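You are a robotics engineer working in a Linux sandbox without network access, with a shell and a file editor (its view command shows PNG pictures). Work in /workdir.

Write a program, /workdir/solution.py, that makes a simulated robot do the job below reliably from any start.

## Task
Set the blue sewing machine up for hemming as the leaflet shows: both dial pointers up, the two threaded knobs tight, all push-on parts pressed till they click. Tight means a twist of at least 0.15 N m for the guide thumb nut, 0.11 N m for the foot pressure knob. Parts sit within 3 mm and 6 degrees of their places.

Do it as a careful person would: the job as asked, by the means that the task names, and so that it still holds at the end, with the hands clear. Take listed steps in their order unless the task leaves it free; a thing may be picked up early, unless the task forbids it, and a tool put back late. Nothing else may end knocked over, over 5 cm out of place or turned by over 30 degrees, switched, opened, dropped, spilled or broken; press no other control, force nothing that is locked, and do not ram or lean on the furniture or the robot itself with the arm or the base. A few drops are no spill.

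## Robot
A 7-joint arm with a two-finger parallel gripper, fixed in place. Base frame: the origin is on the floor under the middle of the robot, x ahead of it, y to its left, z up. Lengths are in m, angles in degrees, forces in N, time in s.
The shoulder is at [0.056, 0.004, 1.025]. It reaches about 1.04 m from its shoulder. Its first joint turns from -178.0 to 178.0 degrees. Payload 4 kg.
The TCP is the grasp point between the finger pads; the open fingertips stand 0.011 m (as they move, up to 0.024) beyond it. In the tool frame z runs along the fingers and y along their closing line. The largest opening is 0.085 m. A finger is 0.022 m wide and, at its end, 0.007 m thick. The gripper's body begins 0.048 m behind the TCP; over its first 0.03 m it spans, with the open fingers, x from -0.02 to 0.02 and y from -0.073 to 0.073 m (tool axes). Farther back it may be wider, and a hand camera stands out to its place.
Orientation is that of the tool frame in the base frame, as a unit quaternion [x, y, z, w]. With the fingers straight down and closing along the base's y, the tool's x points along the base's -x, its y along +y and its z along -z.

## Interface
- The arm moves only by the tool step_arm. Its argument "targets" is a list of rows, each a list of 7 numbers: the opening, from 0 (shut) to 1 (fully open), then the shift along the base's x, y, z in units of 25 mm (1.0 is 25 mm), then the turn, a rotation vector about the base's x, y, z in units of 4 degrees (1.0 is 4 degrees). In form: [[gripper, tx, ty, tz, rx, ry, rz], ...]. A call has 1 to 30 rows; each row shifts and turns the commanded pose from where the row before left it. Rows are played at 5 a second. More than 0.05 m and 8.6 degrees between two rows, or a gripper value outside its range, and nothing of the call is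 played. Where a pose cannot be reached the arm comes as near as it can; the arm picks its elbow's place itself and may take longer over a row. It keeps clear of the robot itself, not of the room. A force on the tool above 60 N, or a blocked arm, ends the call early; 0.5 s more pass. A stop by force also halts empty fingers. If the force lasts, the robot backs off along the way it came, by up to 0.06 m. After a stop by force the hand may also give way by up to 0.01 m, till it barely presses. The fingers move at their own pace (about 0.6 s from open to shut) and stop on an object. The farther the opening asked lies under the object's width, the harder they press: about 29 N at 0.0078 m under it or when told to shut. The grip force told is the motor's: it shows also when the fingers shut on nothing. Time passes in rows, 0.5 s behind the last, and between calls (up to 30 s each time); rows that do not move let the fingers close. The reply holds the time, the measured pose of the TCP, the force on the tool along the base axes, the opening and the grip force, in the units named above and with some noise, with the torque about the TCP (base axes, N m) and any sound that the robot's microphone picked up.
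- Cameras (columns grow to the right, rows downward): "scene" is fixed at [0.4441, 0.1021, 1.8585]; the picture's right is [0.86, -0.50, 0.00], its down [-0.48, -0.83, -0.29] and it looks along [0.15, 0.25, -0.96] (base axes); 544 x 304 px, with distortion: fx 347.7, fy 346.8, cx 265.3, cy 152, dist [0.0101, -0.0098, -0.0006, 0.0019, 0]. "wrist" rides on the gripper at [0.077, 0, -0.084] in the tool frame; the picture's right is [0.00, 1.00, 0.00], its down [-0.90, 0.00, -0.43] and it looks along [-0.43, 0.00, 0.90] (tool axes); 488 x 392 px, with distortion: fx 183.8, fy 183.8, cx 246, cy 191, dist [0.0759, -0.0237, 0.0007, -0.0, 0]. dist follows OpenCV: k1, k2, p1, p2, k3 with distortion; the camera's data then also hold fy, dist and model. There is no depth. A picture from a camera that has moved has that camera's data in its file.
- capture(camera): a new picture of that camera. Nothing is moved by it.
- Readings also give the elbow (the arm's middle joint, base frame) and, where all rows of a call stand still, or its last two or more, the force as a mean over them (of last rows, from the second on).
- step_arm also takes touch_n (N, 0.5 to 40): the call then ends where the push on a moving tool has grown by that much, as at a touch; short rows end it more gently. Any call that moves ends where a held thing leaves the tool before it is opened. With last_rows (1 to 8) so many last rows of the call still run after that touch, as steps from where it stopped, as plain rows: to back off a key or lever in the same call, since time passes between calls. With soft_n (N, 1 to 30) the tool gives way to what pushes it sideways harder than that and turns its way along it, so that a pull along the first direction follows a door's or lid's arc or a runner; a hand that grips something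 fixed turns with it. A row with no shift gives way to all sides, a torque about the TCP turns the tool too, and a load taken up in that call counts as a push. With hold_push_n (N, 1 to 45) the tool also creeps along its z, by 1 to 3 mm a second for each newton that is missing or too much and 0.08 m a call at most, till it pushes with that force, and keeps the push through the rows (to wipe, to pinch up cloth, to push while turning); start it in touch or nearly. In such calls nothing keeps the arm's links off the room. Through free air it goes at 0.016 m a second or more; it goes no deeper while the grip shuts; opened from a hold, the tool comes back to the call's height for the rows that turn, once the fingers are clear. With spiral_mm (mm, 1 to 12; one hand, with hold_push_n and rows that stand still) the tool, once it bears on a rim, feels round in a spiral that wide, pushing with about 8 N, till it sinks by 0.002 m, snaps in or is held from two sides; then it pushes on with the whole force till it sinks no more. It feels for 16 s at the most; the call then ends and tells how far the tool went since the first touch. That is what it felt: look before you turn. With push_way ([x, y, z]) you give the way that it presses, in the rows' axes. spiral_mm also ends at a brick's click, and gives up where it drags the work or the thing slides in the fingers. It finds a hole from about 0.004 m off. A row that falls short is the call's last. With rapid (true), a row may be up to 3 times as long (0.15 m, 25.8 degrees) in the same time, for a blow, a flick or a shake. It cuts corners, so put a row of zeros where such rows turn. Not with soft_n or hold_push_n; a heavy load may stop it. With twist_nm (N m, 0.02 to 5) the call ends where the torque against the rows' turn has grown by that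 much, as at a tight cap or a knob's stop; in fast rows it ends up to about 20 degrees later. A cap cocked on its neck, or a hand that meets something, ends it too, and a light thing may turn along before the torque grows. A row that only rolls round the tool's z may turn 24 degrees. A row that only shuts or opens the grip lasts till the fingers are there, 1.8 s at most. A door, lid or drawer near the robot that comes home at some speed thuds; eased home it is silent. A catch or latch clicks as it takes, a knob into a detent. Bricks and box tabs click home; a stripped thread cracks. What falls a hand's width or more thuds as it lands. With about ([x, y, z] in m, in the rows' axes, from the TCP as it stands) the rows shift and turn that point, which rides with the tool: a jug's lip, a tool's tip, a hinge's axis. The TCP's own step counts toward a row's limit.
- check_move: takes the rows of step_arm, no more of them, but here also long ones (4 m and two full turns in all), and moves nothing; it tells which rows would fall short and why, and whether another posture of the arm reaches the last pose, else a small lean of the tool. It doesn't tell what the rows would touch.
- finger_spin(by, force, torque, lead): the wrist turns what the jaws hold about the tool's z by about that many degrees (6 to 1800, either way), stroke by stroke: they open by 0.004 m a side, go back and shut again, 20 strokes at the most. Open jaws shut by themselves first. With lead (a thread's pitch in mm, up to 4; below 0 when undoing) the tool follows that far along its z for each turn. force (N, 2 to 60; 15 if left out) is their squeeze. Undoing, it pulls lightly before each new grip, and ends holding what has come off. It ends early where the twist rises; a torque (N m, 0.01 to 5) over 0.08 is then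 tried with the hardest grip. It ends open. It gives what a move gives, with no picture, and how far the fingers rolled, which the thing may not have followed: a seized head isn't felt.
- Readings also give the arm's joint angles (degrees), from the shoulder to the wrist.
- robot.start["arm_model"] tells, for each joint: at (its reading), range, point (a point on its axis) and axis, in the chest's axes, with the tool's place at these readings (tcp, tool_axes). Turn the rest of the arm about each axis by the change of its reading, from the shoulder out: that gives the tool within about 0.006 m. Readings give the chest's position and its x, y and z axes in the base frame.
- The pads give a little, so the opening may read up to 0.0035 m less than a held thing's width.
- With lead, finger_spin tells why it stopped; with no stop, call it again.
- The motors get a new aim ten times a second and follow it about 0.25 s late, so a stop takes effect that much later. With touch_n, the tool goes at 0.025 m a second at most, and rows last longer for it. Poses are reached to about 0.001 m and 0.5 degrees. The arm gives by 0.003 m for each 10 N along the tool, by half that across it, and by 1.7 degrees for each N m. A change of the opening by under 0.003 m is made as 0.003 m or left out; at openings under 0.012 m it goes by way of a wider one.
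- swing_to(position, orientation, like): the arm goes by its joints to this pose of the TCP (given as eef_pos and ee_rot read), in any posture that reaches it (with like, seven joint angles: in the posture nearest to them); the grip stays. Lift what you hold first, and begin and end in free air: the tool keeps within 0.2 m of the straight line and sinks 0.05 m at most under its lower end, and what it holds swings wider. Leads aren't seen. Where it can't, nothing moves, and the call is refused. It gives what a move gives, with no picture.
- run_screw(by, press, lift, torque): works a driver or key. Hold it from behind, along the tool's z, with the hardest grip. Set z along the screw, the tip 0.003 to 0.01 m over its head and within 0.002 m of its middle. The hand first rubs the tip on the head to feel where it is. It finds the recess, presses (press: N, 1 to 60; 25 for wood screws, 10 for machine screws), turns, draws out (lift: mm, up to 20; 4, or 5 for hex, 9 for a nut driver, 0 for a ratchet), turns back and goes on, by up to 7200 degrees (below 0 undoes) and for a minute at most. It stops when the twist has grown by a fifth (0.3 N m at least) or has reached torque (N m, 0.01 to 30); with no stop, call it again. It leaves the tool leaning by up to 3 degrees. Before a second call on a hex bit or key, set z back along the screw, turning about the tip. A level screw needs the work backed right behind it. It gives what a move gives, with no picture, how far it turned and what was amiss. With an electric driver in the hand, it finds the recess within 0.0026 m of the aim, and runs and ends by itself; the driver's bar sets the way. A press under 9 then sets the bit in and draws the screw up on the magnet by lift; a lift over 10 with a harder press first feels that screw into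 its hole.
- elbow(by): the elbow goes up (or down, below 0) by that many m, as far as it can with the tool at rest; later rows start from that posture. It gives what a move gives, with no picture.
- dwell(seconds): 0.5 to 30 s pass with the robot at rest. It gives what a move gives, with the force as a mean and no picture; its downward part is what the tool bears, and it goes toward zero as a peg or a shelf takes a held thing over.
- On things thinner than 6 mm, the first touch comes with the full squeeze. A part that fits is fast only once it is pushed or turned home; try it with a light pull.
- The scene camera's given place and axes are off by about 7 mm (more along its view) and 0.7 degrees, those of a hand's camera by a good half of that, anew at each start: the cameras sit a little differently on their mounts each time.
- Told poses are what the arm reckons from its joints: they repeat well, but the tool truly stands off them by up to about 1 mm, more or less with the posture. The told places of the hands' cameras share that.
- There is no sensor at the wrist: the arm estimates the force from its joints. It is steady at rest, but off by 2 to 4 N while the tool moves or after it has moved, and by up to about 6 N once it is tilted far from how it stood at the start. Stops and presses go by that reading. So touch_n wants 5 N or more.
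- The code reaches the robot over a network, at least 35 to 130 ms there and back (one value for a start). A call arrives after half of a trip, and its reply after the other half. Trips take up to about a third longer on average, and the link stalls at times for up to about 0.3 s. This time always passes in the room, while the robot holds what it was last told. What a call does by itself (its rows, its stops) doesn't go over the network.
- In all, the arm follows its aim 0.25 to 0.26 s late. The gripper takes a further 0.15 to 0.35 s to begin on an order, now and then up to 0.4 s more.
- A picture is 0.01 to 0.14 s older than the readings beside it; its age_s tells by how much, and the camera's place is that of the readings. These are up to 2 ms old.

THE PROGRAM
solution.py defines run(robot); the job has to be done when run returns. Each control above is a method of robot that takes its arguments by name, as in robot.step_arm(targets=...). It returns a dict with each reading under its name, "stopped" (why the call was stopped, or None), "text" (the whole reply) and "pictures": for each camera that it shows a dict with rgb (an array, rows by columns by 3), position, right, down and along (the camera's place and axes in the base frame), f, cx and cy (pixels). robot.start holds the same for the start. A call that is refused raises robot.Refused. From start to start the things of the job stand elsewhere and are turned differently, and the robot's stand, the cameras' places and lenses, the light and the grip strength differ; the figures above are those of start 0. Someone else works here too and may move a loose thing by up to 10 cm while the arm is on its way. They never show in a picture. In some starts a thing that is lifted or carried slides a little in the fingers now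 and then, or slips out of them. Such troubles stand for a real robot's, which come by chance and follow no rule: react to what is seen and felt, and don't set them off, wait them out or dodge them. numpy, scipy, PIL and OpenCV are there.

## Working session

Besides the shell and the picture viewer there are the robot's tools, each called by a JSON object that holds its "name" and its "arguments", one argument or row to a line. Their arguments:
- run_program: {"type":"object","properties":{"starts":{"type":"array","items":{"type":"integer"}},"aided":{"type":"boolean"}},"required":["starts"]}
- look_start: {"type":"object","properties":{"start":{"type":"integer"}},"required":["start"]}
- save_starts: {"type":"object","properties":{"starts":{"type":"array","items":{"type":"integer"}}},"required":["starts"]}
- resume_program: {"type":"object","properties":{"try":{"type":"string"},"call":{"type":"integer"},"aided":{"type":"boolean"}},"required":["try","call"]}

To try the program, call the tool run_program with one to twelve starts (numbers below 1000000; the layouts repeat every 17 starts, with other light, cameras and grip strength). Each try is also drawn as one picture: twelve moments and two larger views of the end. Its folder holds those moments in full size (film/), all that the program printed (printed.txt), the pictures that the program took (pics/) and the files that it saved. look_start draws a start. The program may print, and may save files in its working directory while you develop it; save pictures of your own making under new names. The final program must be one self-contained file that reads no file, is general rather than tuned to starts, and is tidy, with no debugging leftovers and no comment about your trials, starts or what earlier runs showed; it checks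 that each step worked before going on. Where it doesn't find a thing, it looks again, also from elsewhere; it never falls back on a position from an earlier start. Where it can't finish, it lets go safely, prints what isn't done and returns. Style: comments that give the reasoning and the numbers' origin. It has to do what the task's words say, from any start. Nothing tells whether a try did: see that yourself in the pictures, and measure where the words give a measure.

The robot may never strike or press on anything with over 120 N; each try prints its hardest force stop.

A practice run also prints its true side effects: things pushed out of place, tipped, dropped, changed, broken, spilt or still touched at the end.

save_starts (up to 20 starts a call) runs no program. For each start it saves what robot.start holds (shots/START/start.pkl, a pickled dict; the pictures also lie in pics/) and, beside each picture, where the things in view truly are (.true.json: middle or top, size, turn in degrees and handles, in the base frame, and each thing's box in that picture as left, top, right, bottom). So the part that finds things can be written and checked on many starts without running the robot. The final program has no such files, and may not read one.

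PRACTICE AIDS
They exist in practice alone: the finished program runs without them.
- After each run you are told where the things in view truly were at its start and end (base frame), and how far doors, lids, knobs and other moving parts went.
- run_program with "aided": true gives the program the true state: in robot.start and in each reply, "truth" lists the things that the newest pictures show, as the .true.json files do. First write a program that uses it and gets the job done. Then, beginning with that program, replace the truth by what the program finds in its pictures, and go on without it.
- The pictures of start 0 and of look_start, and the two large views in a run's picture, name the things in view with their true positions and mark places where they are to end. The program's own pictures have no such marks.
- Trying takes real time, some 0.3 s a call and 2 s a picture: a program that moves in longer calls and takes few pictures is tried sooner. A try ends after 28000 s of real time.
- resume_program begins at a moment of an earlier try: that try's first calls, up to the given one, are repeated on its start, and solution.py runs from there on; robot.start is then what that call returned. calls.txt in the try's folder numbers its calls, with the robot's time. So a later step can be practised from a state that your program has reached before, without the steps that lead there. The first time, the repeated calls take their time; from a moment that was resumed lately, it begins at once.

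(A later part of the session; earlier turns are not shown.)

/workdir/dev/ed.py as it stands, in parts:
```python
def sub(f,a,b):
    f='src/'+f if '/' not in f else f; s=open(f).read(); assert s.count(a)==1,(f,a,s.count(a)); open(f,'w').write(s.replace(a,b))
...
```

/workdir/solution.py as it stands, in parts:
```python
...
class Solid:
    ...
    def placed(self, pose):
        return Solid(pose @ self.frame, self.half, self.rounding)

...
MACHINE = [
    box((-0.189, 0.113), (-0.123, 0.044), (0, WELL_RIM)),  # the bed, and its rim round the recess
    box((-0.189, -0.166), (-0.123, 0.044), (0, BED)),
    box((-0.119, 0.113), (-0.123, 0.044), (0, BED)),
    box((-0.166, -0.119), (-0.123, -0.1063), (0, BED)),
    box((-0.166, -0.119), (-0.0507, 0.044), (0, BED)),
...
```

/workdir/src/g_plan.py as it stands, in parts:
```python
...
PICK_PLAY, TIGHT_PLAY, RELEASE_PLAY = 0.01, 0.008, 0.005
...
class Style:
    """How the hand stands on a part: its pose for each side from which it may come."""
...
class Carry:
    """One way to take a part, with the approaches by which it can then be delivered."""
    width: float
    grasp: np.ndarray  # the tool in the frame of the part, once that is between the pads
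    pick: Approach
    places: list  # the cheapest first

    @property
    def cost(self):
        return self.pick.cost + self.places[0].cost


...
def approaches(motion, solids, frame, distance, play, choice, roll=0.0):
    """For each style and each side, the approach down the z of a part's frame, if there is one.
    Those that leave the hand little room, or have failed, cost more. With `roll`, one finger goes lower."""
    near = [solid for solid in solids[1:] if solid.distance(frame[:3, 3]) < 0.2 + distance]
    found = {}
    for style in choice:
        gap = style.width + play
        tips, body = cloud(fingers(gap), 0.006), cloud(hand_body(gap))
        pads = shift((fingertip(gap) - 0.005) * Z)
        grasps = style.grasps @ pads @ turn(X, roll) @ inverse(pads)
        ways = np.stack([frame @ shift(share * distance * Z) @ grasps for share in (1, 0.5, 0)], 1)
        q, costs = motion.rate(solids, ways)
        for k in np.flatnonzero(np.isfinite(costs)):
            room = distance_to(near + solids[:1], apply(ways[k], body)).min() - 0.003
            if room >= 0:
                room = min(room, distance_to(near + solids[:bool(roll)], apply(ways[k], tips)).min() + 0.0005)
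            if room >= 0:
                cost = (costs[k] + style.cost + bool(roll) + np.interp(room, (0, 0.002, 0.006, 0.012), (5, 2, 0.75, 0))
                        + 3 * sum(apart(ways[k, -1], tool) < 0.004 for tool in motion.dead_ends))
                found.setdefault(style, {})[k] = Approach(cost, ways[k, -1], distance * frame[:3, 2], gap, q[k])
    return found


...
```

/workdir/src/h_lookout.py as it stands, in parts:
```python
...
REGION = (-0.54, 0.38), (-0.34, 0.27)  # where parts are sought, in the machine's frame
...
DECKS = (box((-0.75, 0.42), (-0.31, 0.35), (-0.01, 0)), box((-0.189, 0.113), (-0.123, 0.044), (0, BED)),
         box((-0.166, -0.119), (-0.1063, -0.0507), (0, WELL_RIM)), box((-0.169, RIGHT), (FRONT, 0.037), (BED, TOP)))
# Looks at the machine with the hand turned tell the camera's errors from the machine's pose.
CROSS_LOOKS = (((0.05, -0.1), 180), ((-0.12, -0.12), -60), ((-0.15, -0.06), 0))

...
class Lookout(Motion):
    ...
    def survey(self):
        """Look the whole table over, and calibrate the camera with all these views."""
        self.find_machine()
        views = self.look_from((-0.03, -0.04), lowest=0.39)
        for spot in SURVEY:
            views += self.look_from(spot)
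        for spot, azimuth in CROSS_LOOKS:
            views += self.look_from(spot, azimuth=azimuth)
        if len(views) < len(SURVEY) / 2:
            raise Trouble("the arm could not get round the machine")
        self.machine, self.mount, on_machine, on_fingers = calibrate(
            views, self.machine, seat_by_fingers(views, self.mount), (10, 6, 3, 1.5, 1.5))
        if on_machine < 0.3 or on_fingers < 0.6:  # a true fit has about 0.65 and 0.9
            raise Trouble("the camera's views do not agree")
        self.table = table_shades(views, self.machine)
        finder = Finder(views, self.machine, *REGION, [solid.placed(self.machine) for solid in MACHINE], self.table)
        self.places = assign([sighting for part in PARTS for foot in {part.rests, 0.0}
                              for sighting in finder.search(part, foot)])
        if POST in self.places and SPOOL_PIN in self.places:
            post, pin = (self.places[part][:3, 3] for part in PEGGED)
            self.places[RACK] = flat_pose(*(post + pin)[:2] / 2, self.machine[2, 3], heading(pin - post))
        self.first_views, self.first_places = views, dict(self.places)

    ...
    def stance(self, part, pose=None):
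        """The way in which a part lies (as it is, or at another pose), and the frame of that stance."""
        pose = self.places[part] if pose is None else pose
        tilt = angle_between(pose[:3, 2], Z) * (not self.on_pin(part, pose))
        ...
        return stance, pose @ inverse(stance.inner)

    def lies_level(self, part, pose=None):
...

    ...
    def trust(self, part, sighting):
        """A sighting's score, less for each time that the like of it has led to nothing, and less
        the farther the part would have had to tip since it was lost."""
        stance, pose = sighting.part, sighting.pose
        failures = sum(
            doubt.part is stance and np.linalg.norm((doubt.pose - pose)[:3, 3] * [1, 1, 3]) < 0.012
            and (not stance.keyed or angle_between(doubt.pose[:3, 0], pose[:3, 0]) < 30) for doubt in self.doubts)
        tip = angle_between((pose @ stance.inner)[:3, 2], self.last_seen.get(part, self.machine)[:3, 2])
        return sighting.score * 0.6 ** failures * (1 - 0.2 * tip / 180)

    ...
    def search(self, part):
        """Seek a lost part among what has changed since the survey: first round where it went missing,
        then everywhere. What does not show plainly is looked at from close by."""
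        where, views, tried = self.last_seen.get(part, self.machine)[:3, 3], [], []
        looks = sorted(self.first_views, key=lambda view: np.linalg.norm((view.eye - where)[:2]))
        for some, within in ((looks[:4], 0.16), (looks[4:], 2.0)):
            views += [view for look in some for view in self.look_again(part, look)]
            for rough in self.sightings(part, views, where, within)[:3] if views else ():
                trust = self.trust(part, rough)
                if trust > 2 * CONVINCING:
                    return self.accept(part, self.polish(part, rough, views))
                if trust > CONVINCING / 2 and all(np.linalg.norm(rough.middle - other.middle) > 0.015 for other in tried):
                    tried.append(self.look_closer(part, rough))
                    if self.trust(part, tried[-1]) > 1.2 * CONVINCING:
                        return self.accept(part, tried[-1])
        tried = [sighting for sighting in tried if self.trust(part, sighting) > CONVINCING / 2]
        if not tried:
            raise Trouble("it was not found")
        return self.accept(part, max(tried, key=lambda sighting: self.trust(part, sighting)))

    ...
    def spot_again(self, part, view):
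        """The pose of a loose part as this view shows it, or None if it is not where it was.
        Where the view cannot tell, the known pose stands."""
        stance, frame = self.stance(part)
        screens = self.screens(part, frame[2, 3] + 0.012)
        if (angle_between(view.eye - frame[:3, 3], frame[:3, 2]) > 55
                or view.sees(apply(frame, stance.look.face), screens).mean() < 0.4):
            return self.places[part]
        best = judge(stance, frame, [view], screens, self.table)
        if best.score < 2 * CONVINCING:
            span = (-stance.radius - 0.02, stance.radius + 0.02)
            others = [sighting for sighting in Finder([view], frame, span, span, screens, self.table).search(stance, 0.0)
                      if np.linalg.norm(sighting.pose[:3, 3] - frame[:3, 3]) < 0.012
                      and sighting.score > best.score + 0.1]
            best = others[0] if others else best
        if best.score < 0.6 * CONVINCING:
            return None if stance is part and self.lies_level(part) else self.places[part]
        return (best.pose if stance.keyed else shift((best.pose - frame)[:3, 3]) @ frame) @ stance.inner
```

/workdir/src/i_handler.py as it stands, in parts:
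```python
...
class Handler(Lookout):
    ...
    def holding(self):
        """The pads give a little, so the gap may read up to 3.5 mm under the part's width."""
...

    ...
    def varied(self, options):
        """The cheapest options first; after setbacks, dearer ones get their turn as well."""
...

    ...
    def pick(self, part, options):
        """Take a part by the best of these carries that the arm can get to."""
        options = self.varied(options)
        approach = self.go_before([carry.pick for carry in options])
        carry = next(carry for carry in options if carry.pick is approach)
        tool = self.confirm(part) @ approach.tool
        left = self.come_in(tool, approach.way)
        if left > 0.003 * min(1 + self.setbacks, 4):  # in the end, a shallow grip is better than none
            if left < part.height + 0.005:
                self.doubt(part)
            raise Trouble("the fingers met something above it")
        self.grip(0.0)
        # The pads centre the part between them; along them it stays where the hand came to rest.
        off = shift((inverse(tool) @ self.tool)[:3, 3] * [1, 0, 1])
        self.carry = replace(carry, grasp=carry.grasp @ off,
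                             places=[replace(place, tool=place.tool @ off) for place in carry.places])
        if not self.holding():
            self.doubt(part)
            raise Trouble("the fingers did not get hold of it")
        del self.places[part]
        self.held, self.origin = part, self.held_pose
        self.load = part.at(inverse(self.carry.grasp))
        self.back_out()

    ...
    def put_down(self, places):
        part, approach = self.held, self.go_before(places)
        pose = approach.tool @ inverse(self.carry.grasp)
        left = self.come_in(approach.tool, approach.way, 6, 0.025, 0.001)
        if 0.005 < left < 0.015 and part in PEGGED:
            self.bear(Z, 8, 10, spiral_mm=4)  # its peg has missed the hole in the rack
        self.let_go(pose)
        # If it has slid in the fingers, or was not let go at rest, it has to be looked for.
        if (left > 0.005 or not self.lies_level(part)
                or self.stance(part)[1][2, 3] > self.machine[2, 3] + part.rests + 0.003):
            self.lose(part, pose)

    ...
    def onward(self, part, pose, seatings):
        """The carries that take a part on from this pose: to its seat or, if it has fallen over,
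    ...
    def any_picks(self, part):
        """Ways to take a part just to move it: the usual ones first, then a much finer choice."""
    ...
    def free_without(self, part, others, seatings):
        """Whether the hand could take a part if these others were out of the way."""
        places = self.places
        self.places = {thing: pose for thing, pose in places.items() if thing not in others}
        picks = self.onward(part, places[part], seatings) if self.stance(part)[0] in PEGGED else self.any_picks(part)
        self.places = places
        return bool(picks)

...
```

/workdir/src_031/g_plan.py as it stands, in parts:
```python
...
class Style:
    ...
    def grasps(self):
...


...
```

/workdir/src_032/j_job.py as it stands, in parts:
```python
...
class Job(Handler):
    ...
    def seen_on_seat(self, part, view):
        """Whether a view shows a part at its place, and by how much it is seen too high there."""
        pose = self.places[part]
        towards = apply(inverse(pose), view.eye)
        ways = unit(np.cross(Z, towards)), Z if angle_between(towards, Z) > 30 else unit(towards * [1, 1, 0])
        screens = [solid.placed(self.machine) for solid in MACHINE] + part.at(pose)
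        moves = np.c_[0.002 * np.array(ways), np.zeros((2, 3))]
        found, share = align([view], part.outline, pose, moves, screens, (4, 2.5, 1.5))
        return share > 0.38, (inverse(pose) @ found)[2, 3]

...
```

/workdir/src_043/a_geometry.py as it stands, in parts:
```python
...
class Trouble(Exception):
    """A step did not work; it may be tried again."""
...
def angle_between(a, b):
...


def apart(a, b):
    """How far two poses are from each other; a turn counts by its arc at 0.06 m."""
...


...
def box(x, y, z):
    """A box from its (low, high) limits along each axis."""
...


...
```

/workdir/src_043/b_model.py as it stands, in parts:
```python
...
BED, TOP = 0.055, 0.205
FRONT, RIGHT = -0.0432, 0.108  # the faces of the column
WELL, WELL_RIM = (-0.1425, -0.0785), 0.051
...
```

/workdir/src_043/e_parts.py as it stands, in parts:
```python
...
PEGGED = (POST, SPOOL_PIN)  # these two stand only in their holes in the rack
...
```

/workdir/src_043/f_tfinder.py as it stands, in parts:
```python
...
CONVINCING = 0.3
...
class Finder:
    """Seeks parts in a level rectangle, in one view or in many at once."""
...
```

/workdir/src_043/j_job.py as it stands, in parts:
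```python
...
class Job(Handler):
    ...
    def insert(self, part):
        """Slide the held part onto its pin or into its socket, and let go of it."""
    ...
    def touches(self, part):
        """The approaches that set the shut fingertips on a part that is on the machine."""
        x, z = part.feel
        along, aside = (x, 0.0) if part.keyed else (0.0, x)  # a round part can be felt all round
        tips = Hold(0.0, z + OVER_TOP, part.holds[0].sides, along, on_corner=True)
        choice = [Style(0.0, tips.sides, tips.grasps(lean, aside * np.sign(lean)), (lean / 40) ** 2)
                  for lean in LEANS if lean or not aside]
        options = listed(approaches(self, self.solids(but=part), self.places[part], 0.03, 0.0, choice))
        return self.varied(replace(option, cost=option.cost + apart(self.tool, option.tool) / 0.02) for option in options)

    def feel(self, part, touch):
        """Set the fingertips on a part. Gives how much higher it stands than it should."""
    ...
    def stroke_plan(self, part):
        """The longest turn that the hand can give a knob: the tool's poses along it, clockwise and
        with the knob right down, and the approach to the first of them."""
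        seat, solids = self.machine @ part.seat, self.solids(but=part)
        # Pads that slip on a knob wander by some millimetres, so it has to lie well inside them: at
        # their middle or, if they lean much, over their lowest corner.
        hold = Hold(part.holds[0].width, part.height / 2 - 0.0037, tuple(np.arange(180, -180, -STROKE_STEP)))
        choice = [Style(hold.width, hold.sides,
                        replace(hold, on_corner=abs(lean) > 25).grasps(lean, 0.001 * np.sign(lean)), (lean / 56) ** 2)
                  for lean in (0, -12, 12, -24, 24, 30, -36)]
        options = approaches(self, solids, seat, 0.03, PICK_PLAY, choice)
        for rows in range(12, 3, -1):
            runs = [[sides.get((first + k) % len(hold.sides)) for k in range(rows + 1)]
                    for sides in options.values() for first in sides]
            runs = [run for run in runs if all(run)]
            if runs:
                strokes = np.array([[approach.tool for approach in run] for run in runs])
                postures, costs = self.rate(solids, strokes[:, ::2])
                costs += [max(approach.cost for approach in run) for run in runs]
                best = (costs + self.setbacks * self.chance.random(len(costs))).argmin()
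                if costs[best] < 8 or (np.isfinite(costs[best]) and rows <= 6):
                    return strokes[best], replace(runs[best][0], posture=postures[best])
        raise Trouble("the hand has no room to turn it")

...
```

```bash
cd /workdir && cat > /tmp/e.py <<'EOF'
import sys
sys.path.insert(0,'dev')
from ed import sub
f='src/g_plan.py'
sub(f,'''    places: list  # the cheapest first

''','''    places: list  # the cheapest first
    askew: bool = False  # whether the part has jammed between the pads at an unknown angle

''')
sub(f,'''                cost = (costs[k] + style.cost + bool(roll) + np.interp(room, (0, 0.002, 0.006, 0.012), (5, 2, 0.75, 0))
                        + 3 * sum(''','''                cost = (costs[k] + style.cost + bool(roll)
                        + np.interp(room, (0, 0.002, 0.006, 0.012), (5, 2, 0.75, 0))
                        + 3 * sum(''')
f='src/i_handler.py'
sub(f,'''        if not self.holding():
            self.doubt(part)
            raise Trouble("the fingers did not get hold of it")
''','''        if approach.gap > carry.width + PICK_PLAY and self.gap > carry.width + 0.002:
            self.carry = replace(self.carry, width=self.gap, askew=True)  # good enough to move it
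        if not self.holding():
            self.doubt(part)
            raise Trouble("the fingers did not get hold of it")
''')
sub(f,'''        if (left > 0.005 or not self.lies_level(part)
''','''        if (left > 0.005 or self.carry.askew or not self.lies_level(part)
''')
sub(f,'''        picks = self.onward(part, places[part], seatings) if self.stance(part)[0] in PEGGED else self.any_picks(part)
''','''        in_rack = self.stance(part)[0] in PEGGED
        picks = self.onward(part, places[part], seatings) if in_rack else self.any_picks(part)
''')
f='src/h_lookout.py'
sub(f,'''                if trust > CONVINCING / 2 and all(np.linalg.norm(rough.middle - other.middle) > 0.015 for other in tried):
''','''                new = all(np.linalg.norm(rough.middle - other.middle) > 0.015 for other in tried)
                if new and trust > CONVINCING / 2:
''')
sub(f,'''            others = [sighting for sighting in Finder([view], frame, span, span, screens, self.table).search(stance, 0.0)
''','''            finder = Finder([view], frame, span, span, screens, self.table)
            others = [sighting for sighting in finder.search(stance, 0.0)
''')
sub(f,'''            and (not stance.keyed or angle_between(doubt.pose[:3, 0], pose[:3, 0]) < 30) for doubt in self.doubts)
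''','''            and (not stance.keyed or angle_between(doubt.pose[:3, 0], pose[:3, 0]) < 30)
            for doubt in self.doubts)
''')
sub(f,'''         box((-0.166, -0.119), (-0.1063, -0.0507), (0, WELL_RIM)), box((-0.169, RIGHT), (FRONT, 0.037), (BED, TOP)))
''','''         box((-0.166, -0.119), (-0.1063, -0.0507), (0, WELL_RIM)),
         box((-0.169, RIGHT), (FRONT, 0.037), (BED, TOP)))
''')
f='src/j_job.py'
sub(f,'''        return self.varied(replace(option, cost=option.cost + apart(self.tool, option.tool) / 0.02) for option in options)
''','''        return self.varied(replace(option, cost=option.cost + apart(self.tool, option.tool) / 0.02)
                           for option in options)
''')
sub(f,'''        choice = [Style(hold.width, hold.sides,
                        replace(hold, on_corner=abs(lean) > 25).grasps(lean, 0.001 * np.sign(lean)), (lean / 56) ** 2)
''','''        choice = [Style(hold.width, hold.sides,
                        replace(hold, on_corner=abs(lean) > 25).grasps(lean, 0.001 * np.sign(lean)),
                        (lean / 56) ** 2)
''')
EOF
python3 /tmp/e.py; awk 'length>115 {print FILENAME": "FNR": "length}' src/*.py; cat dev/xskew.py; cat dev/dry.py | head -60
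```

```text
src/h_lookout.py: 113: 116

class XS(Dev):
    force_skew=None
    def any_picks(s,p):
        if s.force_skew is None or s.stance(p)[0] is p: return super().any_picks(p)
        return cheapest(s.picks_askew(p,s.force_skew),6)
    def tip(s,p):
        if p not in s.places: s.search(p)
        st=styles(p.holds[:1],(30,)); pk=approaches(s,s.solids(but=p),s.places[p],HOVER,PICK_PLAY,st)
        opts=[Carry(y.width,y.grasps[k],a,[a]) for y in pk for k,a in pk[y].items()]
        if not opts: raise Trouble('no tip pick')
        s.pick(p,opts); g=s.carry.grasp; tool=pointing_down(0.,-60); pts=apply(tool@inverse(g),p.points)
        low=min(pts[:,2].min(),apply(tool,cloud(fingers(s.carry.width)))[:,2].min()-.002); tool=shift(-np.r_[pts[:,:2].mean(0),low])@tool
        for spot in s.free_spots(p):
            pl=listed(approaches(s,s.solids(but=p),shift(spot),.04,RELEASE_PLAY,[spun(tool,s.carry.width)]))
            if pl: break
        s.put_down(pl)
        if p in s.places: s.lose(p,s.places[p])
    def skewed(s,p,k):
        if p not in s.places: s.search(p)
        s.force_skew=k; f=s.moves_aside(p); s.force_skew=None; s.note('SKEW',p.name,k,len(f),f and round(f[0].pick.gap*1e3))
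        if f:
            s.move(p,f); s.note('LAID',(apply(inverse(s.machine),(s.places.get(p,s.last_seen.get(p))@shift(p.middle))[:3,3])*1e3).round())
            if p in s.places: s.lose(p,s.places[p])
    def once(s,f,*a):
        try: s.setbacks=0; s.get_clear(); f(*a)
        except Trouble as t: s.note('TROUBLE',s.part.name,t)
    def run(s):
        s.survey(); k=int(abs(s.machine[0,3])*1e6); rng=np.random.default_rng(k)
        for p,sk in (((SPOOL,POST,SPOOL_PIN)[rng.integers(3)],(45,-60)),((BARE_BOBBIN,BOBBIN,KNOB,TENSION,NUT)[rng.integers(5)],(-15,30))):
            s.part=p; s.once(s.tip,p)
            for x in sk: s.once(s.skewed,p,x)
            s.once(lambda: p in s.places or s.search(p))
        print('\n'.join(l for l in s.lines if 'SIGHT' not in l and 'REFUSED' not in l))
DEV=XS
# kinematic dry run of the whole job (no contact, no vision); saves carry paths to v/a.png
from p3 import *
import solution as S
PATHS=[]
class Fake:
    class Refused(Exception): pass
    def __init__(s,n):
        s.start=pickle.load(open(f'shots/{n%17}/start.pkl','rb')); s.arm=Kinematics(s.start); s.q=np.array(s.start['joint angles'],float); s.g=OPEN; s.t=0; s.job=None; s.n=0; s.worst=(1,)
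        s.T=s.arm.forward(s.q[None])[0][0]; s.carried=0
    def rep(s):
        s.n+=1; return {'eef_pos':s.T[:3,3].tolist(),'ee_rot':Rotation.from_matrix(s.T[:3,:3]).as_quat(),'joint angles':s.q.tolist(),'finger_gap':s.g,'wrist_force':[0,0,0],'text':'heard: snap' if s.job.held and s.job.held.clicks and s.job.inside else '','stopped':None,'time_s':s.t}
    def dwell(s,seconds): s.t+=seconds+0.3; return s.rep()
    def track(s,a):
        j=s.job
        if j.held: PATHS.append((PARTS.index(j.held),apply(inverse(j.machine),s.arm.forward(np.linspace(a,s.q,8))[0][:,:3,3])))
    def swing_to(s,position,orientation,like):
        a=s.q; s.t+=1+np.abs(np.array(like)-s.q).max()/30; s.q=np.array(like); s.T=s.arm.forward(s.q[None])[0][0]; s.track(a); return s.rep()
    def step_arm(s,targets,about=None,**k):
        for r in targets:
            r=np.array(r); assert np.linalg.norm(r[1:4])*0.025<=0.05*(3 if k.get('rapid') else 1) and np.linalg.norm(r[4:])*4<=8.6*(3 if k.get('rapid') else 1),r
            if k.get('touch_n')==7 and not s.job.held and s.g==0: r=r*(1-0.005/0.025)
            s.T[:3,3]+=r[1:4]*0.025; s.T[:3,:3]=Rotation.from_rotvec(r[4:]*4,degrees=True).as_matrix()@s.T[:3,:3]; s.t+=0.2
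            a=s.q; s.q=s.arm.refine(s.q[None],s.T[None],3)[0]; s.track(a)
        s.g=targets[-1][0]*OPEN
        if s.g==0 and s.job.w: s.g=s.job.w
        s.t+=0.7; return s.rep()
class J(Job):
    w=0
    def survey(s): pass
    def snap(s): return None
    def turn_in_hand(s): return 0.0
    def spot_again(s,p,v): return s.places[p]
    def confirm(s,p): s.w=s.opening-PICK_PLAY; return np.eye(4)
    def touches(s,p): s.w=0; return super().touches(p)
    def wind(s,st,a,h,t):
        s.w=a.gap-PICK_PLAY; super().wind(st,a,h,t); s.w=0
    def put_down(s,pl):
        print('  aside',s.held.name,(apply(inverse(s.machine),pl[0].tool[:3,3])[:2]*1e3).round(),round(s.carry.pick.cost,1),round(pl[0].cost,1),end=';'); super().put_down(pl)
    def drag_cover(s,a,w):
        super().drag_cover(a,w); print('  drag',(w@s.machine[:3,:3]*1e3).round(),end=';')
    def stroke_plan(s,p):
        r=super().stroke_plan(p); print(f'  stroke {len(r[0])-1}/{angle_between(r[0][0][:3,2],-Z):.0f}/{r[1].cost:.1f}',end=';'); return r
    def see_through(s,name,f,*a):
        s.heard=''
        try: f(*a); return True
        except Trouble as t: print(name,t); raise SystemError
def plot():
    im=np.full((560,1400,3),255,np.uint8)
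    top=lambda p:(int((p[0]+.55)*700),int((.3-p[1])*700)); fr=lambda p:(int(700+(p[0]+.55)*700),int((.7-p[2])*700))
    for s in MACHINE:
        c=cloud([s]); a,b=c.min(0),c.max(0); cv2.rectangle(im,top(a),top(b),(0,0,0),1); cv2.rectangle(im,fr(a),fr(b),(0,0,0),1)
    cv2.line(im,top((-.55,-.3)),top((.45,-.3)),(0,0,0),2)
    for k,P in PATHS:
        col=(255,0,0) if k<5 else (0,150,0) if k<8 else (0,0,255)
        for p,q in zip(P,P[1:]): cv2.line(im,top(p),top(q),col,1); cv2.line(im,fr(p),fr(q),col,1)
    cv2.imwrite('v/a.png',im[:,:,::-1])
if __name__=='__main__':
  for n in map(int,sys.argv[1:]):
    d,L=world(n); f=Fake(n); j=J(f); f.job=j; j.machine=L.machine; j.places=L.places; t=time.time(); print(n,end='')
    try: j.run()
```

```bash
cd /workdir && export OMP_NUM_THREADS=1 OPENBLAS_NUM_THREADS=1 && sed -n 113p src/h_lookout.py && python3 - <<'EOF'
import sys
sys.path.insert(0,'dev')
from ed import sub
sub('src/h_lookout.py','''        finder = Finder(views, self.machine, *REGION, [solid.placed(self.machine) for solid in MACHINE], self.table)
''','''        screens = [solid.placed(self.machine) for solid in MACHINE]
        finder = Finder(views, self.machine, *REGION, screens, self.table)
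''')
EOF
dev/build.sh && python3 -m pyflakes solution.py 2>&1 | head; time python3 dev/dry.py 20 2>&1 | tail -8; cat src/f_sight.py
```

```text
        finder = Finder(views, self.machine, *REGION, [solid.placed(self.machine) for solid in MACHINE], self.table)
python3.13: No module named pyflakes
20  stroke 12/36/2.0;  stroke 12/0/0.8;The machine is set up.
 => 17 748 460 cpu 75


# ------------------------------------------------------- finding the machine

MACHINE_EDGES = np.vstack([
    rectangle((-0.103, 0.103), (-0.022, 0.022), TOP, DARKER, 0.007),  # the black patch
    ring(0.0167, WELL_RIM, *WELL, LESS_BLUE),
    rectangle((-0.1725, -0.0973), (-0.0489, 0.0011), BED + 0.0006, LESS_BLUE),  # needle plate
])
# The far edge and the tip of each open finger's pad, in the tool frame.
FINGER_EDGES = np.vstack([
    edge for y, tip in ((-OPEN / 2, fingertip(OPEN)), (OPEN / 2, fingertip(OPEN)))
    for edge in (line((-FINGER_HALF, y, -0.022), (-FINGER_HALF, y, tip), -X, DARKER),
                 line((-FINGER_HALF, y, tip), (0.008, y, tip), Z, DARKER, 0.003))])


def level_grid(frame, x, y, step):
    """Points of a level rectangle in a frame, row by row along y."""
    grid = np.meshgrid(np.arange(*x, step), np.arange(*y, step), [0.0])
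    return apply(frame, np.stack(grid, -1)[:, :, 0])


def blueness(rgb):
    """About 0.4 more for the machine's paint than for grey, and less for the room and the green mat."""
    return np.log(rgb + 10) @ np.float32([-1, -2, 3])


def bluest_place(view):
    """The middle of the bluest bright patch, of about the machine's size, that the arm can reach."""
    grid = level_grid(shift((TABLE + TOP / 2) * Z), (-0.3, 0.9), (-0.9, 0.9), 0.01)
    pixels = view.project(grid)
    rgb, reach = view.sample(pixels), np.linalg.norm(grid[..., :2], axis=2)
    counts = (view.sample(pixels, view.free) > 0.5) & (rgb.sum(2) > 250) & (reach > 0.35) & (reach < 0.85)
    blue = np.where(counts, np.maximum(blueness(rgb) - np.percentile(blueness(rgb[counts]), 90), 0), 0)
    return grid.reshape(-1, 3)[cv2.GaussianBlur(blue, (0, 0), 6).argmax()]


def spot_machine(view):
    """Seek the machine's top, a black patch in a blue frame, under the camera.
    Gives a score (0.7 or more for the machine, under 0.4 for anything else) and its pose."""
    step = 0.004
    grid = level_grid(flat_pose(*view.eye[:2], TABLE + TOP), *[(-0.5, 0.5)] * 2, step)
    pixels = view.project(grid)
    rgb, free = view.sample(pixels), view.sample(pixels, view.free) > 0.5
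    layers = np.dstack([np.log(rgb + 10).mean(2), blueness(rgb)])
    layers[~free] = np.median(layers[free], 0)
    best = (-1.0, None)
    for yaw in heading(view.eye) - np.arange(0, 181, 3.0):  # it faces its user
        x, y, _ = np.moveaxis(apply(turn(Z, -yaw), level_grid(np.eye(4), *[(-0.172, 0.174)] * 2, step)), 2, 0)
        patch = (abs(x) < 0.1) & (abs(y) < 0.019)
        sides = [(abs(x) < 0.1) & (abs(y - across) < 0.004) for across in (-0.028, 0.028)]
        sides.append((x > -0.165) & (x < -0.107) & (abs(y) < 0.03))
        light, blue = np.min([cv2.filter2D(layers, -1, np.float32(side / side.sum() - patch / patch.sum()))
                              for side in sides], 0).transpose(2, 0, 1)
        score = np.maximum(light, 0) * np.clip(blue / 0.2, 0, 1)
        at = np.unravel_index(score.argmax(), score.shape)
        if score[at] > best[0]:
            best = (score[at], flat_pose(*grid[at][:2], TABLE, yaw))
    return best


def seat_by_fingers(views, mount):
    """Shift the camera's seat till the open fingers lie where the views show them.
    It may be 10 mm off, which moves them by 20 pixels."""
    def scene(values):
        for view in views:
            view.seat(mount @ shift(values))
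        return [(view, moved(view.tool, FINGER_EDGES)) for view in views]

    values = fit_edges(scene, np.full(3, 0.005), (22, 12, 6, 3))[0]
    scene(values)
    return mount @ shift(values)


def calibrate(views, machine, mount, reaches):
    """Fit the machine's pose and the camera's seat to all views at once. The machine's
    edges fix the camera's turn; the open fingers fix its place against the hand.
    Gives both, and the share of the outline that fits, for the machine and for the fingers."""
    solids = [solid.placed(machine) for solid in MACHINE + FITTINGS]
    shown = [(view, MACHINE_EDGES[view.sees(moved(machine, MACHINE_EDGES)[:, 0], solids)]) for view in views]
    shown = [(view, edges) for view, edges in shown if len(edges) > 25]

    def poses(values):
        return machine @ nudge(np.r_[values[:3], 0, 0, values[3]]), mount @ nudge(values[4:])

    def scene(values):
        pose, seat = poses(values)
        for view in views:
            view.seat(seat)
        return ([(view, moved(pose, edges)) for view, edges in shown]
                + [(view, moved(view.tool, FINGER_EDGES)) for view in views])

    # The arm's reckoning of heights is off by up to 2 mm, which only many views can show.
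    spread = [0.01, 0.01, 0.002 if len(views) > 1 else 1e-5, 0.03] + [0.004] * 3 + [0.006] * 3
    values, shares = fit_edges(scene, np.array(spread), reaches)
    scene(values)
    return *poses(values), shares[:len(shown)].mean() if shown else 0.0, shares[len(shown):].mean()
real	1m15.730s
user	1m12.555s
sys	0m3.084s
```

```bash
cd /workdir && rm -rf src_045 && cp -r src src_045
```

```text
(no output)
```

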